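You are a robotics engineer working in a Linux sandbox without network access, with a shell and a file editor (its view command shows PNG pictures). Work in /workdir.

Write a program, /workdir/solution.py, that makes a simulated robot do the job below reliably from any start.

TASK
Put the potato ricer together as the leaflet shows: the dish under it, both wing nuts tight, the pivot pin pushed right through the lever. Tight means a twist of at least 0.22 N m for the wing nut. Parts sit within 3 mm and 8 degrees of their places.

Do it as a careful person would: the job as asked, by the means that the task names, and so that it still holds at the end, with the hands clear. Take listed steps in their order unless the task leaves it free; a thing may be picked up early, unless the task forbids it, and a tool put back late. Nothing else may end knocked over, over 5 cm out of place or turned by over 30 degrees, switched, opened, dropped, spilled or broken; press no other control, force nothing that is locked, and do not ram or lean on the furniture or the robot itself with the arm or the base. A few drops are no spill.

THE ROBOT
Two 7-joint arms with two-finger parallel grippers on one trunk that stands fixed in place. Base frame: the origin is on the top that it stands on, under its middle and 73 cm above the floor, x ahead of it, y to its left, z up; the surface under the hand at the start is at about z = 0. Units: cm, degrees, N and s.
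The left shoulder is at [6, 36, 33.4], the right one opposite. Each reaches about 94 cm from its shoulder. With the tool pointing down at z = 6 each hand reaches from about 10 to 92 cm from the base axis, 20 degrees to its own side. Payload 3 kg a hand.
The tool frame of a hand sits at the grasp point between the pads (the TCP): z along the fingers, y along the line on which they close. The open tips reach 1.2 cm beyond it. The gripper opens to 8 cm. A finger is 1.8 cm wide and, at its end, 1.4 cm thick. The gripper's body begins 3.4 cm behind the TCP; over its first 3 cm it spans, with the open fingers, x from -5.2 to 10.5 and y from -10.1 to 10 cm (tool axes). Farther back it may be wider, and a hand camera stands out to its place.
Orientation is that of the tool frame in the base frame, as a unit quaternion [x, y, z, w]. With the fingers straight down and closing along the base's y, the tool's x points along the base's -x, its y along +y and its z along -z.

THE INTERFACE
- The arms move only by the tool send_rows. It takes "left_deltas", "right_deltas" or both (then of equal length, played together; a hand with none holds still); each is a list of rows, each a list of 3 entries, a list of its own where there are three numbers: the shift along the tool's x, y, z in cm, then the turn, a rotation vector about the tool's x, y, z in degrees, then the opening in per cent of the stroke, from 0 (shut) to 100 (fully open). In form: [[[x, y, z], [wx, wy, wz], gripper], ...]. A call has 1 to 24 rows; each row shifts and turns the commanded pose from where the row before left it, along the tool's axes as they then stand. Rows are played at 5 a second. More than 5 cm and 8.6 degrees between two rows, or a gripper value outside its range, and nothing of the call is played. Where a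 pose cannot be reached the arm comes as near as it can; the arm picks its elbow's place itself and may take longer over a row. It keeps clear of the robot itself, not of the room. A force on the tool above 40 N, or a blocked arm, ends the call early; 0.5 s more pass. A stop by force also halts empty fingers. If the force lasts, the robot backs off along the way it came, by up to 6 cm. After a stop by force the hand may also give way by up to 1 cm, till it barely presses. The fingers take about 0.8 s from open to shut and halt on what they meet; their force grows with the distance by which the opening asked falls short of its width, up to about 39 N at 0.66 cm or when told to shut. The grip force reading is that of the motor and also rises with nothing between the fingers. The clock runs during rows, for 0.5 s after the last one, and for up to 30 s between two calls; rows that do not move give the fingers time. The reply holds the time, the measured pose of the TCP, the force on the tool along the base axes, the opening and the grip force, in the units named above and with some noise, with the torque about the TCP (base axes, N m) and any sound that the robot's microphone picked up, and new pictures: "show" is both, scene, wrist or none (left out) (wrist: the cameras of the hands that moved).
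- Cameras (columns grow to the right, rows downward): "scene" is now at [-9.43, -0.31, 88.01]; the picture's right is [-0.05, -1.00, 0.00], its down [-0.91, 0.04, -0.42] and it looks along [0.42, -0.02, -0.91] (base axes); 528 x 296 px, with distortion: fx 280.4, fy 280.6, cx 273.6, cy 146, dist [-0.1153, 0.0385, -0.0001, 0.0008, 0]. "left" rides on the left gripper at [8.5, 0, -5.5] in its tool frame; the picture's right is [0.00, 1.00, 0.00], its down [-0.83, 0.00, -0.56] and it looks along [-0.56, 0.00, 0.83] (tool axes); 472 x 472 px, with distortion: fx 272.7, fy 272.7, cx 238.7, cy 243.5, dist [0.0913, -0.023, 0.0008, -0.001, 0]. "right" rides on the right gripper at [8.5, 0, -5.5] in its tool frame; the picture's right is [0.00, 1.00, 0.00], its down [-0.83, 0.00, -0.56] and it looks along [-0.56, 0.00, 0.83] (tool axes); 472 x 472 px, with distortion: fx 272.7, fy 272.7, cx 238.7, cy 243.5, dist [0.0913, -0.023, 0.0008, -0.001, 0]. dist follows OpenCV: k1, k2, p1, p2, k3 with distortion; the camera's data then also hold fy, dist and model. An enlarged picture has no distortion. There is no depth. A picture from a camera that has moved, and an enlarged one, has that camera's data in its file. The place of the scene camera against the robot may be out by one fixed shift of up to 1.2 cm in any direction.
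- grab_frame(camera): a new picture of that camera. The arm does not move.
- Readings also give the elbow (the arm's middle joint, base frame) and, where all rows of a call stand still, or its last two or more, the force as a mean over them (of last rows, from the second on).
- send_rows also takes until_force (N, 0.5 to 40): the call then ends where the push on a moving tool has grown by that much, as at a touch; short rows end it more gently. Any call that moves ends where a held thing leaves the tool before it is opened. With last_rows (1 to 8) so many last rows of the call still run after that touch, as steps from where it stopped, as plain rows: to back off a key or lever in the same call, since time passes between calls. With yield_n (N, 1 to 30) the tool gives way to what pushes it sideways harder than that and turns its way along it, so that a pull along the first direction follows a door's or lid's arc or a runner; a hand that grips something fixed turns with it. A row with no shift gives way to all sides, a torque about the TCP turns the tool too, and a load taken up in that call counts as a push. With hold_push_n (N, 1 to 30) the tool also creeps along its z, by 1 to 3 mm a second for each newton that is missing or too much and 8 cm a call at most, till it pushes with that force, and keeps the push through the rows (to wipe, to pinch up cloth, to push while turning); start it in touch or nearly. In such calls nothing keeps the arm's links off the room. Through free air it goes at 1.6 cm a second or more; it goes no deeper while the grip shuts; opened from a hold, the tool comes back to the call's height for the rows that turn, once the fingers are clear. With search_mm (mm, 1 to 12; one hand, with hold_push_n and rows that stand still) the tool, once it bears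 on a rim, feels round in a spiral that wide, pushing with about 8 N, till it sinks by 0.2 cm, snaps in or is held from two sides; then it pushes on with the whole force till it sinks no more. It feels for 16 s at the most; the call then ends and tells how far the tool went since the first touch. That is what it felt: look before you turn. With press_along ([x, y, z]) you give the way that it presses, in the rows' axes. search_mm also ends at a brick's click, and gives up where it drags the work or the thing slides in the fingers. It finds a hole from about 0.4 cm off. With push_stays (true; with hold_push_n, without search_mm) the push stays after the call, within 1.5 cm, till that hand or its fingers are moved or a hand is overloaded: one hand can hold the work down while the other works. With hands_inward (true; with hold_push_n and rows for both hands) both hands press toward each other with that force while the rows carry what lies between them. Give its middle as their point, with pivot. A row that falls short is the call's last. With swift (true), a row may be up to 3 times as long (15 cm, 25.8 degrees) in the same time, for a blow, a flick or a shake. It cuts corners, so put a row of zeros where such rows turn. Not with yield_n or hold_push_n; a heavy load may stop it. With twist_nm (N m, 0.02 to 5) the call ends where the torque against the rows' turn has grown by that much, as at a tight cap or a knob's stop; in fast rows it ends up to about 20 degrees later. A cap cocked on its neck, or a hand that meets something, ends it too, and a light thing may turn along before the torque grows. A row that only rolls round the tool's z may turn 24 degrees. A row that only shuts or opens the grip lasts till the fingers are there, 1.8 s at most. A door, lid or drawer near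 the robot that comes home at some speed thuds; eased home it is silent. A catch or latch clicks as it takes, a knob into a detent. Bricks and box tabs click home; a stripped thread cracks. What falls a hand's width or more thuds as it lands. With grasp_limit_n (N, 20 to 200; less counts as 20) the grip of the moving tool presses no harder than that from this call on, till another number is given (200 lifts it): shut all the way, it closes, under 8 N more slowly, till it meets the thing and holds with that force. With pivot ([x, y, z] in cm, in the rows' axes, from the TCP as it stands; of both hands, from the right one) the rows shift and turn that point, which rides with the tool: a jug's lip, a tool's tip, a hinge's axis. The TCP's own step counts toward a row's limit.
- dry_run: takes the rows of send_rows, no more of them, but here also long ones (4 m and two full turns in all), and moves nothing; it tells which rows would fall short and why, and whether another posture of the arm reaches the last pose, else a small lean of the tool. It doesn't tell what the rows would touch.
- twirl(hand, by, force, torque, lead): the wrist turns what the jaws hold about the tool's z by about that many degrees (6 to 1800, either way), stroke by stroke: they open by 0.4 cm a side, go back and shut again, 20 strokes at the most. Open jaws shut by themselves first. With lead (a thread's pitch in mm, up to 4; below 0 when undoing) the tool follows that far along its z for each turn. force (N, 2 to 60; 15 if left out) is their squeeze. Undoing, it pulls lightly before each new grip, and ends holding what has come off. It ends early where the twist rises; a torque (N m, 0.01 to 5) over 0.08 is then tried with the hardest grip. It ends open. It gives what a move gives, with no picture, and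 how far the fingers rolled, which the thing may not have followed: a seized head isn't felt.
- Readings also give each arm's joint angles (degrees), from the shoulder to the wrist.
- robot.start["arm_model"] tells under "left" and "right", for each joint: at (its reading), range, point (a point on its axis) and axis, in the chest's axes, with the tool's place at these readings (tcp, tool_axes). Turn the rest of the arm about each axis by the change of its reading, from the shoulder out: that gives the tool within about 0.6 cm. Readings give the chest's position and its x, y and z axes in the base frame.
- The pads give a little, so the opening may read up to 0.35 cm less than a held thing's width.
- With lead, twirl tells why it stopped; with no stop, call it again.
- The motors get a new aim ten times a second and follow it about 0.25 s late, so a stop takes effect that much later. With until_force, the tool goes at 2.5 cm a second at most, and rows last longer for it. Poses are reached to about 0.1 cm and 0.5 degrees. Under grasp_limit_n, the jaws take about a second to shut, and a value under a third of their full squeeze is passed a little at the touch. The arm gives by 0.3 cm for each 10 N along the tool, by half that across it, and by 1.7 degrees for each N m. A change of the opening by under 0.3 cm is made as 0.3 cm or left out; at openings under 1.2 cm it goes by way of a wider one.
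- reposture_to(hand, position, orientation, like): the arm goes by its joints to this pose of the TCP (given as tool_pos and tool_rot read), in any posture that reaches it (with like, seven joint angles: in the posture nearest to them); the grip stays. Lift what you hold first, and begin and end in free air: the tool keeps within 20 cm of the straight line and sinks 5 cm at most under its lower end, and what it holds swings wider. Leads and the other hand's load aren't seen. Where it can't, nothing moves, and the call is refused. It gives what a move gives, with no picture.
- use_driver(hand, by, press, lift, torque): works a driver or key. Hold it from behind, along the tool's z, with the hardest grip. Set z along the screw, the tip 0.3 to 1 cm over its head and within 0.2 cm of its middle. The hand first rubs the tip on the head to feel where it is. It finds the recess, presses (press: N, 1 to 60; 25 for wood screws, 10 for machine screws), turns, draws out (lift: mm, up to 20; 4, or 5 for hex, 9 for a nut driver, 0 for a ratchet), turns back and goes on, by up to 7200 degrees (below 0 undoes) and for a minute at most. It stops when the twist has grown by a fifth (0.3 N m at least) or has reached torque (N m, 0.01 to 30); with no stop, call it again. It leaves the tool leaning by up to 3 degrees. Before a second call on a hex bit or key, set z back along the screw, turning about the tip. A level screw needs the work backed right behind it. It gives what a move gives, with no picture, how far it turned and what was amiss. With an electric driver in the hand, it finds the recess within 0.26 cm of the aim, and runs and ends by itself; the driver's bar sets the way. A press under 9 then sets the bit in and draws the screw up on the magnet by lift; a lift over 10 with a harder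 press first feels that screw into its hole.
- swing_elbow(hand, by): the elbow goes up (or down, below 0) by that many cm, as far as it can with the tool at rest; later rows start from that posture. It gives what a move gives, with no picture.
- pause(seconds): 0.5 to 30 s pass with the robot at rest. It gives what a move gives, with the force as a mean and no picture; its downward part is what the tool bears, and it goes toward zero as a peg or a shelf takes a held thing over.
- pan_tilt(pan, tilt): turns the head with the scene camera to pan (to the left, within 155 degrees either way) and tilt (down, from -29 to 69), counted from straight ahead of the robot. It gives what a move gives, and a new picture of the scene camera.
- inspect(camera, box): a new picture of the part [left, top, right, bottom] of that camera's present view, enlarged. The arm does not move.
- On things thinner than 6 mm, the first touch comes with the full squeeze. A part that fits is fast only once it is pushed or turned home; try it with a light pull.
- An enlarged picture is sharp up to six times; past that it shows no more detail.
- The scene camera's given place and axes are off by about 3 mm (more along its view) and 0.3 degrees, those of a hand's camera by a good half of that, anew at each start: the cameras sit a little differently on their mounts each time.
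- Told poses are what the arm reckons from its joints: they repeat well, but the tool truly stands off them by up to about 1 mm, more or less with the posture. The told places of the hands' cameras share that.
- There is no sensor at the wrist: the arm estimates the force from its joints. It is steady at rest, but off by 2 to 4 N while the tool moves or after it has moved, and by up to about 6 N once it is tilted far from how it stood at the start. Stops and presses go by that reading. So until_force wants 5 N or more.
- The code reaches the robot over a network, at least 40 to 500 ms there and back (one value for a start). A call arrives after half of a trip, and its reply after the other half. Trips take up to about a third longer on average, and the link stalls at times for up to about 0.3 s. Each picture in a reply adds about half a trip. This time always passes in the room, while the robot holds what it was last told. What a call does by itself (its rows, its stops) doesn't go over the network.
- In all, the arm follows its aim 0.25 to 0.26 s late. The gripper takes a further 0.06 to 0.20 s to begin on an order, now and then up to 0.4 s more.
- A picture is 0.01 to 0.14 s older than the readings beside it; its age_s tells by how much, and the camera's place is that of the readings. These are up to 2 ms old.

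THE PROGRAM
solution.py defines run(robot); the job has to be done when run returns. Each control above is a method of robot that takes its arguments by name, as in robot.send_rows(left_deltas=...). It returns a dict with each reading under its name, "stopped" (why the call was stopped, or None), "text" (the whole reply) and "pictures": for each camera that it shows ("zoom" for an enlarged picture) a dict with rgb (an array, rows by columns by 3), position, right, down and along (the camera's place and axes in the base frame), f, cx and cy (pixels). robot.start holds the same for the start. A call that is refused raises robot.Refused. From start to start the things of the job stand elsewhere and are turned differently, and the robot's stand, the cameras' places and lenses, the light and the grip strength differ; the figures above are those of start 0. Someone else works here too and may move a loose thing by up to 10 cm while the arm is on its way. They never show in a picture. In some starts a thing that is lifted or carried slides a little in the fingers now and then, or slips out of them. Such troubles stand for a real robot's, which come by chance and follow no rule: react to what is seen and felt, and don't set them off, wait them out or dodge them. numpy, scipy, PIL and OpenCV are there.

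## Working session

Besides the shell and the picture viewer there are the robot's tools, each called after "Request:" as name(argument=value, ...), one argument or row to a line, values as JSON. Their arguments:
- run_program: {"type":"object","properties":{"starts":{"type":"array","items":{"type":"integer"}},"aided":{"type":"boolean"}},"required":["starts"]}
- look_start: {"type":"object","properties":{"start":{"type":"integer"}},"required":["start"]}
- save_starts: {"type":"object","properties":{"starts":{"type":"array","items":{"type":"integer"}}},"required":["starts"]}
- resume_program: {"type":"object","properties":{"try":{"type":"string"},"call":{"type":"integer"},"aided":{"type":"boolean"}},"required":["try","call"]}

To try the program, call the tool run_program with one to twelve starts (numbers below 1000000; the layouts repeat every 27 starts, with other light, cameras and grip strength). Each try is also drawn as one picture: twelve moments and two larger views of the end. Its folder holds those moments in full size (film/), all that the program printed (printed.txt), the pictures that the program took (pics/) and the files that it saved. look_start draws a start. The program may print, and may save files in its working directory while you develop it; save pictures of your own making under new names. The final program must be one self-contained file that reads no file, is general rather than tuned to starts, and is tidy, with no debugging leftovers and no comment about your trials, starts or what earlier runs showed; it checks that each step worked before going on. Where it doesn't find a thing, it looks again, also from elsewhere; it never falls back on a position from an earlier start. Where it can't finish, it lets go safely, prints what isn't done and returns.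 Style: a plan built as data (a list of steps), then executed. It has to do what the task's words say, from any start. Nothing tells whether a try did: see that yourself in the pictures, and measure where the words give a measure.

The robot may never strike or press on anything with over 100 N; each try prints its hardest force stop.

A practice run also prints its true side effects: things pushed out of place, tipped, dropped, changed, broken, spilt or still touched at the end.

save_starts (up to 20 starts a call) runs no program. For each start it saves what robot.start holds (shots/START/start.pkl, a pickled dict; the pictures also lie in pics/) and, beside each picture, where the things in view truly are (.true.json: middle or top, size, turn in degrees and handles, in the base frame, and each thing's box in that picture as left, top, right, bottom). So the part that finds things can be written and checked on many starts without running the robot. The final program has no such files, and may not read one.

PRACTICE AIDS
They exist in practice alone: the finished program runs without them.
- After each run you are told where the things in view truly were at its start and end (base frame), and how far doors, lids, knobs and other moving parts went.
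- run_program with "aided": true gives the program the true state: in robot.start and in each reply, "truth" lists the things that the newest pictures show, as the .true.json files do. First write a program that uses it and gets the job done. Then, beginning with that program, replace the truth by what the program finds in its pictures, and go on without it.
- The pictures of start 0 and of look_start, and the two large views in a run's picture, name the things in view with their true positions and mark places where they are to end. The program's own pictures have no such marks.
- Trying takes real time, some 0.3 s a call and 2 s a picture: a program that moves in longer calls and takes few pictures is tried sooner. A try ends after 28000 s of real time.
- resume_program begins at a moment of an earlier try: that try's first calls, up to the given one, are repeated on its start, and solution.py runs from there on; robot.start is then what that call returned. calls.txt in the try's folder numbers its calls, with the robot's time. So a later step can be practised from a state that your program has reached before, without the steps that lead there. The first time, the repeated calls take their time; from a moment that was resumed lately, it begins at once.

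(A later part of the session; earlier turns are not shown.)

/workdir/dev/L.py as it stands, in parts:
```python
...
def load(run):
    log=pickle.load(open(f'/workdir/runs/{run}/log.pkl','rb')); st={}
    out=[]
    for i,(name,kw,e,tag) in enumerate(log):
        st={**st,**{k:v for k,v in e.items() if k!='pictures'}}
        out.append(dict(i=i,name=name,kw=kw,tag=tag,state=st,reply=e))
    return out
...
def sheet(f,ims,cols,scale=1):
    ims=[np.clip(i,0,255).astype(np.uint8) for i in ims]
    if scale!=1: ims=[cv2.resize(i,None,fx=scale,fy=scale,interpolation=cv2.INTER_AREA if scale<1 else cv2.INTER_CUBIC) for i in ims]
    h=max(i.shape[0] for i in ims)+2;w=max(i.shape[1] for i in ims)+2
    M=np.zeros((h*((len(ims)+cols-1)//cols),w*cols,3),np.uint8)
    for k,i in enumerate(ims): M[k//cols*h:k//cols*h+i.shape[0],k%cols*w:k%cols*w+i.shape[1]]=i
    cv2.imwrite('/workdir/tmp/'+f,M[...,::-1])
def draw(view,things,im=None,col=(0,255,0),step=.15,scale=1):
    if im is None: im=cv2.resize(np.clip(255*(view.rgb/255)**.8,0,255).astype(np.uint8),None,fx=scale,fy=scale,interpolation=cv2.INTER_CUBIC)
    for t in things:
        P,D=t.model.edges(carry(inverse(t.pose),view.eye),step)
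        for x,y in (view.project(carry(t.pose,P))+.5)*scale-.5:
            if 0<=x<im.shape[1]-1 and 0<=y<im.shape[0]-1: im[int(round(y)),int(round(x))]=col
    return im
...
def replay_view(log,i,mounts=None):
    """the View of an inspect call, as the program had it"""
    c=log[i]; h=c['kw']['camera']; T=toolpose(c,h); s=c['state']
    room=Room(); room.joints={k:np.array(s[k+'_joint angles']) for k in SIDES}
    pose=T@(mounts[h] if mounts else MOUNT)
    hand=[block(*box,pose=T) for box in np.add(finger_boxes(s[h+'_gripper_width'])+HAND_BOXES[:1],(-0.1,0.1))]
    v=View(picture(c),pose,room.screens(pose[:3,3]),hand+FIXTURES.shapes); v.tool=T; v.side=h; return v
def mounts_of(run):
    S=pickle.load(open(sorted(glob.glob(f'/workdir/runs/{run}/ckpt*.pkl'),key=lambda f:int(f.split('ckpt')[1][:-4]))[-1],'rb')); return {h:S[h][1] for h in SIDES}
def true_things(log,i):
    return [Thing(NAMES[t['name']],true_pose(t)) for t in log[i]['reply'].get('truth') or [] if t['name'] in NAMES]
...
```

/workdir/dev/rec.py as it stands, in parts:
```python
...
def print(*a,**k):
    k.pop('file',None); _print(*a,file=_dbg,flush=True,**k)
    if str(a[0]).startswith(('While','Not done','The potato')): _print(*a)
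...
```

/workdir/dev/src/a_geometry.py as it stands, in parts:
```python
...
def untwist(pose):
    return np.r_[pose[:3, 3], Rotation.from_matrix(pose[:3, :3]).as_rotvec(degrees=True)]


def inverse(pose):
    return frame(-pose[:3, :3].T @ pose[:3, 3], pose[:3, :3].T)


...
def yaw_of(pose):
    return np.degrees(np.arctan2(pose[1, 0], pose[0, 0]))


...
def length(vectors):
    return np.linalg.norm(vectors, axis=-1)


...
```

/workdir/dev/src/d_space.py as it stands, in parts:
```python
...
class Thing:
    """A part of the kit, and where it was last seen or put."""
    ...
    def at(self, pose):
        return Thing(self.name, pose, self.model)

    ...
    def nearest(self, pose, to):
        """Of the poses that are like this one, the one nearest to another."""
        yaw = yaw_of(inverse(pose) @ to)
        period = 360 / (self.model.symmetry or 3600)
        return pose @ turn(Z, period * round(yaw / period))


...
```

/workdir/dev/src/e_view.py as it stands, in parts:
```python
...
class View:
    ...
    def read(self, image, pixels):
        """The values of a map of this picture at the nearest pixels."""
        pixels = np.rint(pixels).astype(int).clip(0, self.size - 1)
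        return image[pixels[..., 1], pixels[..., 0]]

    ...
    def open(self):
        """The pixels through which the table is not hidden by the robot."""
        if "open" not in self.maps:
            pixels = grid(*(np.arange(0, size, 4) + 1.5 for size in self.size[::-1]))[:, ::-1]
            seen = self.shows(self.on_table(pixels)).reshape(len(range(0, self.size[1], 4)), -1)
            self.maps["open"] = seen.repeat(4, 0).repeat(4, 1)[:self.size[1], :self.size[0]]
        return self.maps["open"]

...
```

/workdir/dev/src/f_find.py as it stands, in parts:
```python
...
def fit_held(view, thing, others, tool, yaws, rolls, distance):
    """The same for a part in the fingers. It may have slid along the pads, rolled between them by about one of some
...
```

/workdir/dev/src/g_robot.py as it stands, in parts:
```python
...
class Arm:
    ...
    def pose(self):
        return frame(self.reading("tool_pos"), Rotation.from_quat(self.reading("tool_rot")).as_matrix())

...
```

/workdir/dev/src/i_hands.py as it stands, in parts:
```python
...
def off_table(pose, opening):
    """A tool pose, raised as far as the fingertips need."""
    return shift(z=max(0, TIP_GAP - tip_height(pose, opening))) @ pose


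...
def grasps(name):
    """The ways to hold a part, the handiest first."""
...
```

```bash
cd /workdir && cat dev/src/j_job.py; cat dev/rec.py
```

```text
# ---------------------------------------------------------------- the steps

Site = namedtuple("Site", "cost post path in_way")
HOVER = 3.5
THREAD_PITCH = 0.125
NUT_SEAT = SHOULDER_HEIGHT + 1
TURNING_HEIGHT = NUT_SEAT + 1.7
TIGHT = 0.75
PIN_SEAT = PIVOT @ shift(1.17, 0, -1)
PINNED_WIDTH = 4.82
TRIES = 8


def trail(pose, post, goal):
    """The poses that the stand goes through when it is drawn by one post, trailing on its far edge."""
    lead, tail, poses = carry(pose, post * X), carry(pose, -np.sign(post) * 9.5 * X), [pose]
    for point in np.linspace(lead, goal, 2 + int(length(goal - lead) / 2))[1:]:
        heading = unit(point - tail)
        tail = point - heading * (POST + 9.5)
        along = heading * np.sign(post)
        poses.append(flat(*(point - heading * POST)[:2], np.degrees(np.arctan2(along[1], along[0]))))
    return poses


def footprint(path, border=0.0):
    plate = grid(np.linspace(-1, 1, 16) * (9.5 + border), np.linspace(-1, 1, 10) * (5.75 + border), [0])
    return np.vstack([carry(pose, plate) for pose in path])


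class Job:
    """The steps of the assembly."""

    def __init__(self, robot):
        self.room = Room()
        self.body = Body(robot, self.room)
        self.arms = {side: Arm(self.body, side) for side in SIDES}
        self.eyes = Eyes(self.body, self.arms)
        self.hands = Hands(self.room, self.arms, self.eyes)

    def get_ready(self):
        """Take the hands up and out of the way, and check their cameras."""
        self.body.call("pan_tilt", pan=0, tilt=HEAD_TILT)
        for side, arm in self.arms.items():
            out = (arm.pose[:3, 3] - SHOULDER * MIRROR[side]) * (1, 1, 0)
            raised = shift(z=40 - arm.pose[2, 3]) @ arm.pose
            arm.attempt(raised, frame(unit(out) * min(0, 45 - length(out))) @ raised)
        for arm in sorted(self.arms.values(), key=lambda each: abs(each.pose[1, 3])):
            arm.rest()
            arm.calibrate()

    def survey(self):
        self.eyes.survey()

    def sites(self):
        """The places to which the stand could be drawn, the best first."""
        stand, found = self.room.stand, []
        fixed = cKDTree(np.vstack([self.room.clutter, FIXTURES.cloud, self.room.leaflet.cloud()])[:, :2])
        margin = min(3, fixed.query(footprint([stand.pose])[:, :2])[0].min() - 0.3)
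        for post, bend, distance in itertools.product((-POST, POST), range(-40, 41, 10), range(0, 40, 2)):
            goal = carry(stand.pose, post * X + np.sign(post) * distance * rotation(Z, bend) @ X)
            path = trail(stand.pose, post, goal) if distance else [stand.pose]
            swept = cKDTree(footprint(path)[:, :2])
            if fixed.query(swept.data)[0].min() > margin:
                in_way = [each for each in self.room.loose()
                          if distance and swept.query(each.cloud()[:, :2])[0].min() < 1.6]
                x = path[-1][0, 3]
                cost = (reach_penalty(carry(path[-1], np.outer((-POST, POST), X))).sum() + 4 * len(in_way)
                        + 1.5 * max(0, 25 - x, x - 31) + abs(bend) / 20 + distance / 20)
                found.append(Site(cost, post, path, in_way))
        return sorted(found, key=lambda site: site.cost)

    def place_stand(self):
        """Draw the stand to where both hands can work on it, clearing its way first."""
        stand = self.room.stand
        for _ in range(12):
            site, holder = self.sites()[0], self.hands.holder()
            print("site", round(site.cost, 1), site.path[-1][:2, 3], round(yaw_of(site.path[-1])), [each.name for each in site.in_way])  # DEBUG
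            in_way = [holder.held] if holder else [each for each in self.room.loose() if each.lost] + site.in_way
            if in_way:
                first = min(in_way, key=lambda each: length(each.pose[:2, 3] - site.path[-1][:2, 3]))
                self.hands.put_aside(first, footprint(site.path, 2))
            elif self.draw_stand(site):
                stand.pose = stand.nearest(stand.pose, self.room.leaflet.pose)
                return
        raise Trouble("the stand could not be brought within reach")

    def draw_stand(self, site):
        """Take the stand by a stud and draw it along; tells whether it has come to its site."""
        stand, expected, paths = self.room.stand, self.room.stand.pose, []
        for flip, pitch in itertools.product((90, 270), PITCHES[:5]):
            grip = shift(site.post, 0, STUD_HEIGHT - 0.8) @ turn(Z, flip) @ DOWN @ turn(Y, pitch)
            poses = [shift(z=7) @ stand.pose] + site.path[::3] + site.path[-1:]
            paths.append(((pitch / 10) ** 2, [pose @ grip for pose in poses]))
        arm, (_, first, *_) = self.hands.reach(paths, 3.5, [stand])
        grasp = Grasp(0, inverse(stand.pose) @ first, 0.75, 3.5)
        if self.eyes.locate(arm, stand) and apart(expected, stand.pose)[0] < 2:
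            if len(site.path) == 1:
                return True
            path = [stand.pose @ inverse(expected) @ pose @ grasp.pose for pose in site.path]
            arm.move(shift(z=7) @ path[0])
            self.hands.close_on(arm, stand, grasp, path[0])
            arm.attempt(*[shift(z=0.8) @ pose for pose in path], path[-1], stride=1)
            stand.pose = level(arm.pose @ inverse(grasp.pose))
            arm.grip(grasp.opening)
            arm.withdraw()
            if self.eyes.locate(arm, stand):
                return apart(site.path[-1], stand.pose)[0] < 4
        self.eyes.seek(stand)
        return False

    def next_part(self, name, seat):
        holder, place = self.hands.holder(), carry(self.room.stand.pose, seat[:3, 3])
        if holder and (holder.held.name != name or holder.regrip):
            self.hands.put_aside(holder.held)
        elif holder:
            return holder.held
        return min((each for each in self.room.loose() if each.name == name),
                   key=lambda each: length(each.pose[:3, 3] - place))

    def fit_part(self, name, seat, entry, guide, fall=0.0, slack=0.3):
        """Lower a part on to its seat, aiming by a guide. It first meets the others at the height of entry, is let go
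        at the height of fall over its seat, and may slide on by itself if it stops within slack of that."""
        stand, thing = self.room.stand, self.next_part(name, seat)
        release = shift(z=fall) @ seat
        depth, least = entry - release[2, 3], POOR_MATCH
        arm = self.hands.fetch(thing, Goal(thing.alike(stand.pose @ release), depth + HOVER))
        try:
            for attempt in itertools.count():
                hover = arm.pose
                self.eyes.gauge_stand(arm, *guide)
                short = self.hands.lower(arm, stand.pose @ release, depth, feel=not fall and slack < 1)
                if self.eyes.gauge_hold(arm) and short < (slack if attempt else 0.3):
                    break
                arm.move(shift(z=hover[2, 3] - arm.pose[2, 3]) @ arm.pose, stride=1)
                if attempt == 2 or not self.eyes.gauge_hold(arm):
                    arm.regrip = attempt == 2
                    raise Trouble(f"the {name} does not go down to its seat")
        except Slip:
            least = CLEAR_MATCH * 0.8
        self.hands.let_go(arm, thing, stand.pose @ seat)
        self.eyes.check_seat(arm, thing, min(slack + fall, depth), least)
        thing.fitted = True

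    def tighten(self, post):
        """Turn the wing nut on a post down until it is tight."""
        nut = min(self.room.named("nut"), key=lambda each: length((each.pose - self.room.stand.pose @ post)[:2, 3]))
        grasp = grasps("nut")[0]._replace(opening=4.8)
        firsts = [flat(*nut.pose[:2, 3], yaw, TURNING_HEIGHT) @ DOWN for yaw in range(0, 360, 20)]
        paths = [(0, [shift(z=7) @ first] + [first @ turn(Z, roll) for roll in range(0, 211, 30)]) for first in firsts]
        arm, (_, first, *_) = self.hands.reach(paths, grasp.opening, [nut])
        arm.move(shift(z=4) @ first)
        self.eyes.gauge_nut(arm, nut)
        first = frame((*nut.pose[:2, 3], TURNING_HEIGHT), first[:3, :3])
        roll = yaw_of(inverse(first) @ nut.pose @ grasp.pose) % 180
        arm.move(*[shift(z=4) @ first @ turn(Z, angle) for angle in (roll / 2, roll)])
        self.hands.close_on(arm, nut, grasp, first @ turn(Z, roll))
        self.wind(arm, first, roll)
        arm.roll(-15, 5)
        arm.grip(grasp.opening)
        arm.move(shift(z=4) @ arm.pose, stride=1)
        self.eyes.gauge_nut(arm, nut)
        if nut.pose[2, 3] > NUT_SEAT + 0.35:
            raise Trouble("the wing nut is not down on the bridge")

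    def wind(self, arm, first, roll):
        """Turn the gripped wing nut half a turn at a time, from a roll beyond the first tool pose, till it is tight.
        Each new grip is taken halfway toward where the nut has drawn the hand."""
        for _ in range(24):
            stopped = arm.roll(180 - roll, 22.5, THREAD_PITCH, twist_nm=0.3)
            print("stroke", _, stopped, arm.pose[:3, 3], arm.reading("moment"), arm.reading("wrist_force"), arm.width)  # DEBUG
            roll, drawn = 180, arm.pose
            if stopped:
                arm.roll(-15, 5)
                if arm.roll(45, 2.5, twist_nm=TIGHT):
                    print("top up", arm.reading("moment"), arm.width, mark())  # DEBUG
                    return
                roll = (yaw_of(inverse(first) @ arm.pose) + 45) % 360 - 45
            arm.grip(arm.grasp.opening)
            if roll > 160:
                roll -= 180
                if arm.roll(-180, 22.5, twist_nm=0.6):
                    raise Trouble("the fingers caught on something beside the wing nut")
            centre = np.r_[(drawn + arm.pose)[:2, 3] / 2, TURNING_HEIGHT]
            arm.send([arm.row(np.r_[carry(inverse(arm.pose), centre), 0, 0, 0])])
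            arm.grip(0)
            if not 0.4 < arm.width < 2.9:
                raise Trouble("the fingers lost the wing nut")
        raise Trouble("the wing nut does not get tight")

    def line_up_lever(self):
        """Slide the lever along its slots till its eye is in line with the holes in the bridge."""
        lever, grasp = self.room.named("lever")[0], grasps("lever")[0]
        grips = [each for each in grasps("lever") if each.width == grasp.width and each.cost < 10]
        paths = [(each.cost, [shift(z=rise) @ lever.pose @ each.pose for rise in (5, 0)]) for each in grips]
        arm, (_, end) = self.hands.reach(paths, grasp.opening, [lever])
        grasp = grasp._replace(pose=inverse(lever.pose) @ end)
        for _ in range(4):
            self.eyes.gauge_stand(arm, *BY_BRIDGE)
            self.eyes.gauge_lever(arm, lever)
            seat = self.room.stand.pose @ SEATS["lever"]
            if apart(seat, lever.pose)[0] < 0.15:
                return
            arm.move(shift(z=4) @ lever.pose @ grasp.pose)
            self.hands.close_on(arm, lever, grasp, lever.pose @ grasp.pose)
            lifted = [shift(z=0.3) @ pose @ grasp.pose for pose in (lever.pose, seat)]
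            arm.attempt(*lifted, seat @ grasp.pose, stride=0.3, until_force=TOUCH)
            self.hands.let_go(arm, lever, arm.pose @ inverse(grasp.pose))
            lever.pose = seat @ shift(y=(inverse(seat) @ lever.pose)[1, 3])
        raise Trouble("the eye of the lever does not line up")

    def start_pin(self):
        """Put the pivot pin through the near cheek of the bridge and on into the lever's eye."""
        bridge, pin = self.room.named("bridge")[0], self.next_part("pin", PIN_SEAT)
        arm = self.hands.fetch(pin, Goal([bridge.pose @ PIN_SEAT @ shift(3)], HOVER))
        for _ in range(3):
            hover = arm.pose
            self.eyes.gauge_stand(arm, *BY_BRIDGE)
            end, way = bridge.pose @ PIN_SEAT @ inverse(arm.hold), -bridge.pose[:3, 0]
            start = frame(-2.9 * way) @ end
            arm.move(shift(z=2) @ start, start, stride=1)
            short = self.hands.insert(arm, end, way, True)
            if short < 1.1:
                self.hands.let_go(arm, pin, bridge.pose @ PIN_SEAT @ shift(max(0, short)))
                pin.fitted = True
                return
            arm.move(frame(way * (short - 2.9)) @ arm.pose, stride=0.5)
            arm.move(hover, stride=1)
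            self.eyes.gauge_hold(arm)
        arm.regrip = True
        raise Trouble("the pin does not go into its hole")

    def press_pin(self):
        """Squeeze the pin home between the fingers, one on its head and one behind the far cheek."""
        bridge, pin = self.room.named("bridge")[0], self.room.named("pin")[0]
        if not pin.fitted:
            self.start_pin()
        middle = 0.96 + (inverse(bridge.pose @ PIN_SEAT) @ pin.pose)[0, 3] / 4
        grips = [(pitch, PIVOT @ shift(middle, 0, 0.2) @ turn(Z, flip) @ DOWN @ turn(Y, pitch))
                 for flip in (90, 270) for pitch in PITCHES[:5]]
        paths = [((pitch / 10) ** 2, [shift(z=rise) @ bridge.pose @ grip for rise in (6, 0)]) for pitch, grip in grips]
        arm, (_, end) = self.hands.reach(paths, FULL_OPENING, [pin])
        grip = inverse(bridge.pose) @ end
        self.eyes.gauge_stand(arm, *BY_BRIDGE)
        arm.move(shift(z=6) @ bridge.pose @ grip)
        self.hands.straddle(arm, pin, bridge.pose @ grip)
        arm.grip(0)
        self.body.call("pause", seconds=1)
        short = arm.width - PINNED_WIDTH
        print("pressed", arm.width, arm.reading("wrist_force"), mark())  # DEBUG
        arm.grip(FULL_OPENING)
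        if short < -0.6:
            pin.fitted, pin.lost = False, True
            raise Trouble("the pin has dropped out")
        pin.pose = bridge.pose @ PIN_SEAT @ shift(max(0, short))
        if short > 0.2:
            raise Trouble("the pin is not home")

    def clear_hands(self):
        for arm in self.arms.values():
            arm.rest()

    def back_off(self):
        """After trouble, take the hands up from the work, and remember where they failed."""
        for arm in self.arms.values():
            if arm.task is not None:
                self.room.mishaps.append((arm.side, arm.task))
            with contextlib.suppress(Trouble):
                if arm.way_out and not arm.held:
                    arm.grip(min(FULL_OPENING, max(arm.opening, arm.width + 2)))
                arm.withdraw()

    def perform(self, step):
        """Do one step, beginning it anew after trouble, with narrower margins if there was no room."""
        self.room.caution = 1.0
        for left in range(TRIES - 1, -1, -1):
            for arm in self.arms.values():
                arm.task = None
            try:
                return step.action(self, **step.arguments)
            except Trouble as trouble:
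                print(f"While trying to {step.title}: {trouble}.")
                if isinstance(trouble, NoRoom):
                    self.room.caution = max(0.25, self.room.caution / 2)
                self.back_off()
                if not left:
                    raise

    def give_up(self):
        """Put down what is held, and take the hands away."""
        with contextlib.suppress(Trouble):
            if self.hands.holder():
                self.hands.put_aside(self.hands.holder().held)
        with contextlib.suppress(Trouble):
            self.clear_hands()


# ---------------------------------------------------------------- the plan

Step = namedtuple("Step", "title action arguments")
SEATS = {name: shift(z=height) for name, height in dict(
    stand=0, posts=0, dish=1.5, cradle=7.05, sieve=7.4, barrel=7.7, plunger=7.7, bridge=SHOULDER_HEIGHT).items()}
SEATS["lever"] = SEATS["bridge"] @ PIVOT @ inverse(LEVER_EYE)
BY_BRIDGE = ("bridge", SEATS["bridge"])


def fitting(title, name, entry, guide, **more):
    return Step(title, Job.fit_part, dict(name=name, seat=SEATS[name], entry=entry, guide=(guide, SEATS[guide]), **more))


def threading(title, name, post, height, **more):
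    return Step(title, Job.fit_part,
                dict(name=name, seat=shift(z=height) @ post, entry=STUD_HEIGHT, guide=("post", post), **more))


PLAN = [
    Step("get ready", Job.get_ready, {}),
    Step("find the parts", Job.survey, {}),
    Step("set the stand within reach", Job.place_stand, {}),
    fitting("put the dish in its ring", "dish", 1.8, "stand"),
    threading("slip on the first spacer", "spacer", POSTS[0], 1.5, fall=9.3, slack=4.0),
    threading("slip on the second spacer", "spacer", POSTS[1], 1.5, fall=9.3, slack=4.0),
    fitting("slide the cradle down the posts", "cradle", STUD_HEIGHT, "posts", slack=7.5),
    fitting("put the sieve in the cradle", "sieve", 8.0, "cradle"),
    fitting("put the barrel in the sieve", "barrel", 9.3, "sieve"),
    fitting("put the plunger in the barrel", "plunger", 13.6, "barrel", slack=4.5),
    fitting("put the bridge on the posts", "bridge", 18.5, "posts"),
    threading("put on the first wing nut", "nut", POSTS[0], 17.55),
    Step("tighten the first wing nut", Job.tighten, dict(post=POSTS[0])),
    threading("put on the second wing nut", "nut", POSTS[1], 17.55),
    Step("tighten the second wing nut", Job.tighten, dict(post=POSTS[1])),
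    fitting("lay the lever in the bridge", "lever", 20.6, "bridge", slack=0.9),
    Step("line up the eye of the lever", Job.line_up_lever, {}),
    Step("put the pivot pin in", Job.start_pin, {}),
    Step("press the pivot pin home", Job.press_pin, {}),
    Step("take the hands away", Job.clear_hands, {}),
]


def run(robot):
    job = Job(robot)
    for index, step in enumerate(PLAN):
        if checkpoint(job, index, step):  # DEBUG
            continue  # DEBUG
        try:
            job.perform(step)
        except Trouble:
            job.give_up()
            print(f"Not done: {'; '.join(each.title for each in PLAN[index:])}.")
            return
    print("The potato ricer is put together.")

# ==== DEV ONLY ====
import pickle, time as _time, traceback
_dbg=open('dbg.txt','w'); _print=print
def print(*a,**k):
    k.pop('file',None); _print(*a,file=_dbg,flush=True,**k)
    if str(a[0]).startswith(('While','Not done','The potato')): _print(*a)
np.set_printoptions(precision=2, suppress=True, linewidth=200)
NAMES={'ricer stand':'stand','mash dish':'dish','spacer tube':'spacer','ricer cradle':'cradle','ricing sieve':'sieve','ricer barrel':'barrel','ricer plunger':'plunger','ricer bridge':'bridge','ricer lever':'lever','pivot pin':'pin','wing nut':'nut','ricer leaflet':'leaflet'}
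def true_pose(t):
    n=NAMES[t['name']]; c=t['centre']; P=flat(c[0],c[1],t['yaw'],t['foot_top_z'][0])
    return P@{'bridge':shift(0,-0.35),'pin':shift(0.1),'leaflet':turn(Z,0)@shift(0,-9.65)}.get(n,np.eye(4))
class Rec:
    def __init__(s,robot):
        s.tag=''; s.r=robot; s.start={**({k:v for k,v in pickle.load(open('/workdir/runs/%s/ckpt%d.pkl'%RESUME,'rb'))['readings'].items()} if RESUME else {}),'pictures':{},**robot.start}; s.Refused=robot.Refused; s.log=[]; s.truth=[]; s.add('start',{},robot.start); s.tag=''
    def add(s,name,kw,r):
        e={k:v for k,v in r.items() if k!='pictures'}
        e['pictures']={c:{k:(cv2.imencode('.png',v)[1] if k=='rgb' else v) for k,v in p.items()} for c,p in (r.get('pictures') or {}).items()}
        s.log.append((name,kw,e,getattr(s,'tag','')))
        for t in r.get('truth') or []:
            if t['name'] not in NAMES: continue
            same=[u for u in s.truth if u['name']==t['name']]
            if t['name'] in('spacer tube','wing nut'):
                same.sort(key=lambda u:length(np.subtract(u['centre'],t['centre'])))
                if len(same)<2 and same and length(np.subtract(same[0]['centre'],t['centre']))>1: same=[]
            if same: s.truth.remove(same[0])
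            s.truth.append(t)
    def __getattr__(s,name):
        def f(**kw):
            try: r=getattr(s.r,name)(**kw)
            except s.Refused as e:
                s.log.append((name,kw,{'refused':str(e)},s.tag)); print('   #%d REFUSED'%(len(s.log)-1),name,e); raise
            s.add(name,kw,r)
            odd=[l for l in r.get('text','').split('\n') if not l.startswith(('left_','right_','chest','head pan','time','right joints','left joints','stops so far','taken','stopped in')) and l.strip() and 'of its own' not in l]
            if r.get('stopped') or odd: print('   #%d'%(len(s.log)-1),name,(r.get('stopped') or '')[:90],'|'.join(odd)[:200])
            return r
        return f
    def save(s): pickle.dump(s.log,open('log.pkl','wb'))
REC=[]
def mark(): return '#%d cpu %.0f'%(len(REC[0].log)-1,_time.process_time()) if REC else ''
def note(label,thing,score):
    ts=[t for e in (REC[0].log[-1][2],) for t in e.get('truth') or [] if NAMES.get(t['name'])==thing.name] if REC else []
    if not ts: print('  ',label,thing.name,'%.2f'%score,thing.pose[:3,3],round(yaw_of(thing.pose),1),'tilt %.1f'%tilt_of(thing.pose),mark()); return
    t=min(ts,key=lambda t:length(np.subtract(t['centre'],thing.pose[:3,3]))); P=true_pose(t); sy=thing.model.symmetry
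    print('  ',label,thing.name,'%.2f'%score,'err',(thing.pose-P)[:3,3],'yaw %.1f'%((yaw_of(thing.pose)-yaw_of(P)+180/sy)%(360/sy)-180/sy) if sy else '','tilt %.1f/%s'%(tilt_of(thing.pose),t['tilt']),mark())
RESUME=None; STOP_AT=99
def checkpoint(job,index,step):
    """saves the state before each step; with RESUME=(run, step) skips to it"""
    if index>=STOP_AT: return True
    if RESUME and index<=RESUME[1]:
        if index<RESUME[1]: return True
        S=pickle.load(open('/workdir/runs/%s/ckpt%d.pkl'%RESUME,'rb')); R=job.room
        R.things=[Thing(n,p) for n,p,_,_ in S['things']]
        for t,(_,_,f,l) in zip(R.things,S['things']): t.fitted,t.lost=f,l
        R.clutter,R.unusable,R.mishaps,job.eyes.mistaken=S['room']; job.body.lenses=S['lenses']
        for h,a in job.arms.items(): a.opening,a.mount,a.way_out=S[h]
        job.body.note({**S['readings'],**{k:v for k,v in job.body.readings.items() if k!='pictures'}})
    print('==',index,step.title,job.body.readings['time'],mark())
    if REC:
        R=job.room; S=dict(things=[(t.name,t.pose,t.fitted,t.lost) for t in R.things],room=(R.clutter,R.unusable,R.mishaps,job.eyes.mistaken),lenses=job.body.lenses,readings={k:v for k,v in job.body.readings.items() if k!='pictures'})
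        for h,a in job.arms.items(): S[h]=(a.opening,a.mount,a.way_out)
        pickle.dump(S,open('ckpt%d.pkl'%index,'wb'))
work=run
def run(robot):
    rec=Rec(robot); REC[:]=[rec]
    try: work(rec)
    except Exception: print(traceback.format_exc()); _print(traceback.format_exc()[-300:])
    rec.save()
def sync(rec,room):
    room.things=[Thing(NAMES[t['name']],true_pose(t)) for t in rec.truth]
```

```bash
cd /workdir && cat dev/L.py && grep -n "" runs/031_start65/dbg.txt | sed -n '/== 11/,$p' | cut -c1-170 | head -70
```

```text
"""offline helpers: loads the sources into this namespace"""
import glob,pickle,sys,time,os
for _f in sorted(glob.glob('/workdir/dev/src/*.py')): exec(compile(open(_f).read(),_f,'exec'))
np.set_printoptions(precision=2, suppress=True, linewidth=200)
_r=open('/workdir/dev/rec.py').read(); exec(_r[_r.index('NAMES='):_r.index('class Rec')])
def load(run):
    log=pickle.load(open(f'/workdir/runs/{run}/log.pkl','rb')); st={}
    out=[]
    for i,(name,kw,e,tag) in enumerate(log):
        st={**st,**{k:v for k,v in e.items() if k!='pictures'}}
        out.append(dict(i=i,name=name,kw=kw,tag=tag,state=st,reply=e))
    return out
def picture(c,cam=None):
    ps=c['reply']['pictures']; p=dict(ps[cam] if cam else list(ps.values())[0]); p['rgb']=cv2.imdecode(p['rgb'],1); return p
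def toolpose(c,h): return frame(c['state'][h+'_tool_pos'],Rotation.from_quat(c['state'][h+'_tool_rot']).as_matrix())
def truth(log):
    T={}
    for c in log:
        for t in c['reply'].get('truth') or []: T[(t['name'],round(t['centre'][0]/2),round(t['centre'][1]/2))]=t
    return [Thing(NAMES[t['name']],true_pose(t)) for t in T.values() if t['name'] in NAMES]
def sheet(f,ims,cols,scale=1):
    ims=[np.clip(i,0,255).astype(np.uint8) for i in ims]
    if scale!=1: ims=[cv2.resize(i,None,fx=scale,fy=scale,interpolation=cv2.INTER_AREA if scale<1 else cv2.INTER_CUBIC) for i in ims]
    h=max(i.shape[0] for i in ims)+2;w=max(i.shape[1] for i in ims)+2
    M=np.zeros((h*((len(ims)+cols-1)//cols),w*cols,3),np.uint8)
    for k,i in enumerate(ims): M[k//cols*h:k//cols*h+i.shape[0],k%cols*w:k%cols*w+i.shape[1]]=i
    cv2.imwrite('/workdir/tmp/'+f,M[...,::-1])
def draw(view,things,im=None,col=(0,255,0),step=.15,scale=1):
    if im is None: im=cv2.resize(np.clip(255*(view.rgb/255)**.8,0,255).astype(np.uint8),None,fx=scale,fy=scale,interpolation=cv2.INTER_CUBIC)
    for t in things:
        P,D=t.model.edges(carry(inverse(t.pose),view.eye),step)
        for x,y in (view.project(carry(t.pose,P))+.5)*scale-.5:
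            if 0<=x<im.shape[1]-1 and 0<=y<im.shape[0]-1: im[int(round(y)),int(round(x))]=col
    return im
def closeups(runs,name):
    out=[]
    for run in runs:
        log=load(run); T=truth(log)
        for c in log:
            if c['tag']==name and c['name']=='inspect':
                v=View(picture(c)); h=c['kw']['camera']; v.tool=toolpose(c,h); v.side=h; v.run=run
                t=min([t for t in T if t.name==name],key=lambda t:length(t.pose[:2,3]-v.tool[:2,3]))
                v.hand=[block(*b,pose=v.tool) for b in finger_boxes(8)]
                out.append((v,Thing(name,t.pose.copy()),[o for o in T if o is not t]))
    return out
def quickfit(v,t,others,reach=.5,doubt=(1,1,.1,.1,.1,5)):
    P0=t.pose; o=Outline(v,t,others); t.pose=o.search(P0,(reach,reach,0,2 if t.model.symmetry else 0))
    o=Outline(v,t,others); t.pose=o.refine(t.pose,P0,np.array(doubt)); return o,untwist(inverse(P0)@t.pose)
R18=['018_start%d'%n for n in(27,30,31,34,35,38,39,41)]
def rect(v,P,o,a,b,ar,br,s=100,gam=.6,step=.5):
    """ortho picture of plane o+a*i+b*j (part frame P)"""
    A=np.arange(ar[0],ar[1],1/s);B=np.arange(br[1],br[0],-1/s)
    pts=np.array(o,float)+A[None,:,None]*np.array(a)+B[:,None,None]*np.array(b)
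    im=(255*(v.sample(v.project(carry(P,pts)))/255).clip(0,1)**gam).astype(np.uint8).copy(); ov=im.copy()
    for x in np.arange(np.ceil(ar[0]/step)*step,ar[1],step):
        c=int(round((x-ar[0])*s)); cv2.line(ov,(c,0),(c,len(B)),(0,255,255),1); cv2.putText(im,'%g'%x,(c+2,12),0,.4,(0,0,255),1);cv2.putText(ov,'%g'%x,(c+2,12),0,.4,(0,0,255),1)
    for y in np.arange(np.ceil(br[0]/step)*step,br[1],step):
        c=int(round((br[1]-y)*s)); cv2.line(ov,(0,c),(len(A),c),(0,255,255),1); cv2.putText(im,'%g'%y,(2,c-2),0,.4,(0,0,255),1);cv2.putText(ov,'%g'%y,(2,c-2),0,.4,(0,0,255),1)
    return cv2.addWeighted(im,.7,ov,.3,0)
def shot(run,i,name):
    log=load(run); T=truth(log); v=View(picture(log[i])); 
    ts=[t for t in T if t.name==name]; t=min(ts,key=lambda t:length(v.project(t.pose[:3,3])-236)); return v,t
def mosaic(run,tag='scene',side=None):
    log=load(run); cs=[c for c in log if c['tag']==tag and c['name']=='inspect' and (side is None or c['kw']['camera']==side)]
    room=Room(); room.joints={s:np.array(cs[0]['state'][s+'_joint angles']) for s in SIDES}
    B=room.robot_balls()[np.r_[0:14,len(MAST):len(MAST)+2*len(BALL_RADII)]]
    e=View(picture(cs[0])).eye; B=B[length(B[:,:3]-e)>B[:,3]+14]
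    hand=[] if side is None else [block(*b,pose=toolpose(cs[0],side)) for b in finger_boxes(8)]
    tiles=[View(picture(c),balls=B,hand=hand) for c in cs]
    return tiles,truth(log)
def replay_view(log,i,mounts=None):
    """the View of an inspect call, as the program had it"""
    c=log[i]; h=c['kw']['camera']; T=toolpose(c,h); s=c['state']
    room=Room(); room.joints={k:np.array(s[k+'_joint angles']) for k in SIDES}
    pose=T@(mounts[h] if mounts else MOUNT)
    hand=[block(*box,pose=T) for box in np.add(finger_boxes(s[h+'_gripper_width'])+HAND_BOXES[:1],(-0.1,0.1))]
    v=View(picture(c),pose,room.screens(pose[:3,3]),hand+FIXTURES.shapes); v.tool=T; v.side=h; return v
def mounts_of(run):
    S=pickle.load(open(sorted(glob.glob(f'/workdir/runs/{run}/ckpt*.pkl'),key=lambda f:int(f.split('ckpt')[1][:-4]))[-1],'rb')); return {h:S[h][1] for h in SIDES}
def true_things(log,i):
    return [Thing(NAMES[t['name']],true_pose(t)) for t in log[i]['reply'].get('truth') or [] if t['name'] in NAMES]
def state(run,step):
    S=pickle.load(open(f'/workdir/runs/{run}/ckpt{step}.pkl','rb')); R=Room()
    R.things=[Thing(n,p) for n,p,_,_ in S['things']]
    for t,(_,_,f,l) in zip(R.things,S['things']): t.fitted,t.lost=f,l
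    return R
def step_of(run,i):
    s=0
    for l in open(f'/workdir/runs/{run}/dbg.txt'):
        if l.startswith('==') and int(l.split('#')[1].split()[0])<i: s=int(l.split()[1])
    return s
def full(run,step):
    R=state(run,step); S=pickle.load(open(f'/workdir/runs/{run}/ckpt{step}.pkl','rb')); R.clutter,R.unusable,_,_=S['room']; R.joints={s:REST for s in SIDES}; return R
def why(R,thing):
    rows=[]
    for side in SIDES:
        S=Space(R,side,[thing])
        for g in grasps(thing.name):
            for end,_ in stances(thing,g):
                hg=min(S.hand_gap(p,g.opening) for p in(end,shift(z=6)@end)); Q=postures(side,end)
                if not len(Q): continue
                jm=joint_margin(Q); ag=S.arm_gap(Q); og=S.own_hand_gap(end,Q)
                sc=np.minimum(np.minimum(ag,og)-ARM_MARGIN,(jm-JOINT_MARGIN)/3); k=sc.argmax()
                rows.append((min(sc[k],hg-HAND_MARGIN),side,g.cost,hg,jm[k],ag[k],og[k],end[:3,3],Q[k].round()))
    for r in sorted(rows,key=lambda r:-r[0])[:5]: print('%.1f %s cost %.0f hand %.1f joint %.0f arm %.1f own %.1f'%r[:7],*r[7:])
def mark(): return ""
def note(*a): pass
181:== 11 put on the first wing nut 495.9 #290 cpu 119
182:plan nut right 22.4 10.0
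183:   located nut 0.58 err [-0.   -0.06  0.  ] yaw 0.0 tilt 0.0/0 #295 cpu 120
184:grip nut 3.55 22.7
185:hold nut [-0.02 -0.    0.09  0.17 -1.21 -0.29] 0.54
186:   held nut 0.54 err [0.05 0.06 0.01] yaw 0.4 tilt 1.0/0 #300 cpu 120
187:hold nut [-0.02 -0.    0.02  0.04 -0.01  0.05] 0.64
188:   held nut 0.64 err [ 0.06 -0.04 -0.03] yaw 0.4 tilt 0.1/1 #303 cpu 121
189:guide post [ 0.    0.03  0.01 -0.01 -0.01 -0.  ] 0.6
190:   stand stand 0.60 err [-0.04 -0.02  0.  ] yaw 0.5 tilt 0.0/0 #304 cpu 121
191:   #306 send_rows stopped in row 7 (right hand): the force on the tool changed by as much as was asked; the  
192:lower nut 0.01 [0.04 0.06 0.01] [2.0, 2.0, 0.1] #306 cpu 121
193:hold nut [-0.03  0.    0.02  0.04 -0.72 -0.15] 0.63
194:   held nut 0.63 err [ 0.12 -0.    0.05] yaw 1.0 tilt 0.8/0 #307 cpu 122
195:seat nut [-0.06 -0.01 -0.02  0.29 -0.29 -0.54] 0.56
196:   seated nut 0.56 err [ 0.03 -0.05 -0.05] yaw 0.5 tilt 0.0/0 #310 cpu 122
197:== 12 tighten the first wing nut 526.4 #310 cpu 122
198:nut [-0.07 -0.12 -0.07  0.   -0.    0.19] 17.48 0.62
199:   nut nut 0.62 err [-0.09  0.03 -0.12] yaw 0.7 tilt 0.0/0 #315 cpu 129
200:grip nut 1.82 22.7
201:stroke 0 False [27.51  8.24 18.48] [0.21, 0.27, -0.15] [5.0, 0.2, 2.0] 1.82
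202:stroke 1 False [27.52  8.24 18.46] [0.18, 0.26, -0.15] [4.1, 1.7, 0.4] 1.82
203:stroke 2 False [27.47  8.23 18.47] [0.17, 0.29, -0.15] [0.7, -0.6, 0.7] 1.82
204:stroke 3 False [27.45  8.23 18.42] [0.06, 0.34, -0.26] [1.3, 0.7, 1.4] 1.82
205:stroke 4 False [27.47  8.22 18.47] [0.25, 0.2, -0.14] [0.2, -0.1, 2.7] 1.82
206:stroke 5 False [27.5   8.24 18.45] [0.19, 0.14, -0.26] [1.1, 1.2, 1.7] 1.82
207:stroke 6 False [27.45  8.25 18.48] [0.21, 0.23, -0.1] [1.1, 0.6, 0.9] 1.82
208:stroke 7 False [27.42  8.23 18.47] [0.12, 0.14, -0.24] [-0.1, 1.0, 2.2] 1.82
209:stroke 8 False [27.46  8.24 18.42] [0.02, 0.26, -0.17] [1.2, 1.1, 1.8] 1.82
210:stroke 9 False [27.47  8.25 18.47] [0.21, 0.18, -0.13] [0.9, -0.3, 1.3] 1.82
211:stroke 10 False [27.47  8.25 18.53] [0.08, 0.24, -0.27] [2.4, 1.6, 1.3] 1.79
212:stroke 11 False [27.48  8.23 18.42] [0.18, 0.17, -0.25] [0.9, 1.1, 0.6] 1.79
213:   #379 send_rows stopped in row 8 (right hand): the torque grew by the amount asked; the commanded pose is  
214:stroke 12 True [27.48  8.23 18.45] [0.08, 0.13, 0.07] [0.2, 0.5, 2.2] 1.76
215:   #381 send_rows stopped in row 12 (right hand): the torque grew by the amount asked; the commanded pose is 
216:top up [-0.01, 0.37, 0.16] 1.82 #381 cpu 130
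217:nut [  0.09  -0.03  -0.53  -0.08   0.   144.59] 16.95 0.57
218:   nut nut 0.57 err [-0.13 -0.06  0.15] yaw -0.7 tilt 0.0/0 #385 cpu 136
219:== 13 put on the second wing nut 661.6 #385 cpu 136
220:plan nut left 13.2 0.0
221:   located nut 0.70 err [ 0.03 -0.09  0.  ] yaw -0.4 tilt 0.0/0 #391 cpu 137
222:grip nut 1.82 23.1
223:hold nut [-0.44  0.16  0.36  0.2   0.7   1.35] 0.35
224:   held nut 0.35 err [-0.3   0.35 -0.3 ] yaw -9.0 tilt 0.7/0 #396 cpu 138
225:hold nut [-0.22 -0.01  0.19 -0.12 -2.46 -0.39] 0.4
226:   held nut 0.40 err [ 0.08 -0.85 -0.58] yaw -9.1 tilt 2.9/1 #400 cpu 139
227:guide post [-0.31  0.7  -0.02 -0.04 -0.02 -0.  ] 0.08
228:whole [-0.14 -0.09 -0.08  0.05 -0.06 -0.17] 0.62
229:   #404 send_rows stopped in row 7 (left hand): the force on the tool changed by as much as was asked; the c 
230:lower nut 0.26 [0.05 0.02 0.26] [0.4, 0.0, 1.1] #404 cpu 140
231:hold nut [-0.15  0.02  0.11  0.47 -2.26 -0.31] 0.36
232:   held nut 0.36 err [ 0.04 -1.   -0.58] yaw -9.1 tilt 2.2/1 #405 cpu 141
233:seat nut [0.33 0.26 0.28 0.42 0.51 0.01] 0.11
234:perched nut [ 0.62 -0.58  1.79  0.3   0.5   0.6 ] 0.23
235:seat nut [-0.11  0.2  -0.05  0.52 -0.96 -0.79] 0.11
236:perched nut [ 0.98 -0.97  1.22  0.54 -1.45 -1.87] 0.12
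237:While trying to put on the second wing nut: the nut does not sit in its place.
238:identify nut 0.15@28,-23/90 0.10@19,-22/90 0.06@19,-28/90
239:plan nut None inf None
240:plan nut None inf None
241:plan nut None inf None
242:plan nut None inf None
243:plan nut None inf None
244:While trying to put on the second wing nut: no hand can get at the nut.
245:plan nut None inf None
246:plan nut None inf None
247:plan nut None inf None
248:plan nut None inf None
249:plan nut None inf None
250:While trying to put on the second wing nut: no hand can get at the nut.
```

```bash
cd /workdir && cat dev/plansim.py; cat tmp/w7.py; cat dev/stats.py
```

```text
"""runs the whole plan on the kinematic stand-in, with perfect sight"""
import os,sys,io,time,traceback; os.chdir('/workdir/tmp'); os.environ['OMP_NUM_THREADS']=os.environ['OPENBLAS_NUM_THREADS']='1'
exec(open('/workdir/dev/fake.py').read())
from multiprocessing import Pool
LAY=pickle.load(open('layouts.pkl','rb'))
def sim(n):
    G={}; exec(''.join(open(f).read() for f in sorted(glob.glob('/workdir/dev/src/*.py')))+open('/workdir/dev/rec.py').read(),G)
    out=io.StringIO(); G['print']=lambda *a,**k:print(*a,file=out); E=G['Eyes']; A=G['Arm']; F=Fake(G,n)
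    def survey(s):
        R=s.room; R.things=[G['Thing'](G['NAMES'][t['name']],G['true_pose'](t)) for t in LAY[n] if t['name'] in G['NAMES']]
        P=[np.array([[-50,0,0.]])]
        for t in LAY[n]:
            if t['name'] not in G['NAMES'] and 'leaflet' not in t['name']:
                P.append(G['carry'](G['flat'](*t['centre'][:2],t['yaw']),G['grid'](*[np.arange(-x/2-1,x/2+1.5) for x in t['size'][:2]],[0])))
        if R.stand.pose[1,3]>0: P.append(G['grid'](np.arange(18,50.),np.arange(-60,-21.),[0]))
        P=np.vstack(P); R.clutter=np.vstack([P+[0,0,h] for h in(7,5,3,1)])
        c=G['grid'](np.arange(-10,76.),np.arange(-90,91.),[0]); R.unusable=np.vstack([P,c[(np.hypot(c[:,0]+1,abs(c[:,1])-35)<13)|(c[:,0]<-8)]])
    E.survey=survey
    for m in('locate','gauge_hold','gauge_stand','gauge_nut','check_seat','gauge_lever'): setattr(E,m,lambda *a:True)
    E.gauge_nut=lambda s,a,n:setattr(n,'pose',G['shift'](z=16.8)@G['level'](n.pose))
    G['REC'].append(type('R',(),dict(log=[]))); A.calibrate=lambda s:None; G['PINNED_WIDTH']=2.0
    A.width=property(lambda s:max(s.opening,s.grasp.width if s.grasp else 0))
    roll=A.roll; cnt=[0]
    def r2(s,*a,**k):
        roll(s,*a,**k); c=k.get('twist_nm',1) in(.3,G['TIGHT']); cnt[0]+=c; return c and cnt[0]%4 in(3,0)
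    S=G['Space']; route=S.route
    def rt(s,start,end,load):
        try: return route(s,start,end,load)
        except G['Trouble']:
            pickle.dump((s.side,s.points,s.balls,start,end,load,s.room.leaflet.pose),open(f'noway{n}_{F.t:.0f}.pkl','wb')); raise
    S.route=rt
    A.roll=r2; t0=time.time()
    try: G['work'](F)
    except Exception: print(traceback.format_exc(),file=out)
    open(f'plan{n}.txt','w').write(out.getvalue()); T=out.getvalue().split('\n')
    return f'{n} cpu {time.time()-t0:.0f} sim {F.t:.0f} '+[l for l in T if l.startswith('site')][0]+' '+' '.join('%s%s%s%s'%(w[1][:3],w[2][0].upper(),w[3].split('.')[0],'' if w[4] in('0.0','None') else '/'+w[4].split('.')[0]) for w in[l.split() for l in T if l.startswith('plan')])+''.join('\n    '+l[:150] for l in T if l.startswith(('While','Not done')) or 'Error' in l)
if __name__=='__main__':
    for r in Pool(2).imap(sim,list(map(int,sys.argv[1:]))): print(r,flush=True)
exec(open('/workdir/dev/L.py').read())
ims=[]
for a in sys.argv[2:]:
    run,i,*names=a.split(':'); i=int(i); log=load(run); v=replay_view(log,i,mounts_of(run))
    ims.append(draw(v,[t for t in true_things(log,i) if t.name in names]))
sheet('a.png',ims,int(sys.argv[1]))
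import sys,re,glob,numpy as np,collections
np.set_printoptions(precision=2,suppress=True)
D=collections.defaultdict(list)
for pat in sys.argv[1:]:
  for f in sorted(glob.glob(f'/workdir/runs/{pat}*/dbg.txt')):
    for l in open(f):
        m=re.match(r'\s+(located|held|seated|stand|nut|lever) (\w+) ([-\d.]+) err \[(.*?)\] (?:yaw (\S+))?.*?#(\d+)',l)
        if m: D[m[1],m[2]].append((float(m[3]),np.array(m[4].split(),float),float(m[5] or 0),f.split('/')[-2][:3]+'_'+f.split('/')[-2][9:]+'#'+m[6]))
for k in sorted(D):
    v=D[k]; s=np.array([e[0] for e in v]); xy=np.array([np.hypot(*e[1][:2]) for e in v]); y=np.abs([e[2] for e in v])
    print('%-8s%-8s n%3d score min %.2f med %.2f | xy med %.2f max %.2f %s | yaw max %.1f'%(*k,len(v),s.min(),np.median(s),np.median(xy),xy.max(),v[xy.argmax()][3],y.max()),v[s.argmin()][3] if s.min()<.45 else '')
```

```bash
cd /workdir && cat > tmp/z1.py <<'E'
exec(open('/workdir/dev/L.py').read())
run='031_start65'; log=load(run); M=mounts_of(run)
g=grasps('nut')[0]
ims=[]
for i in (396,400,405):
    v=replay_view(log,i,M); T=true_things(log,i)
    tool=v.tool
    t=min([t for t in T if t.name=='nut'],key=lambda t:length(t.pose[:3,3]-tool[:3,3]))
    if i==396:
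        end=off_table(g.pose,g.opening); hold=inverse(g.pose)
    th=Thing('nut',tool@hold)
    t0=time.time()
    m=fit_held(v,th,[],tool,range(-16,17,4),[0],0.7)
    P=th.nearest(t.pose,m.pose)
    print(i,round(m.score,2),(m.pose-P)[:3,3],round(yaw_of(inverse(P)@m.pose),1),untwist(inverse(th.pose)@m.pose),round(time.time()-t0,1))
    hold=inverse(tool)@m.pose
    ims.append(draw(v,[th.at(m.pose)]))
sheet('a.png',ims,3)
E
python3 tmp/z1.py
```

```text
396 0.69 [ 0.   -0.01  0.06] 0.3 [-0.01 -0.    0.    0.07 -0.03  7.97] 6.8
400 0.55 [-0.03 -0.24 -0.22] -0.3 [ 0.14 -0.02 -0.17 -0.02  1.34 -0.1 ] 6.7
405 0.57 [-0.06 -0.29 -0.18] 1.1 [ 0.11 -0.01 -0.07 -0.61 -2.73  1.68] 6.7
```

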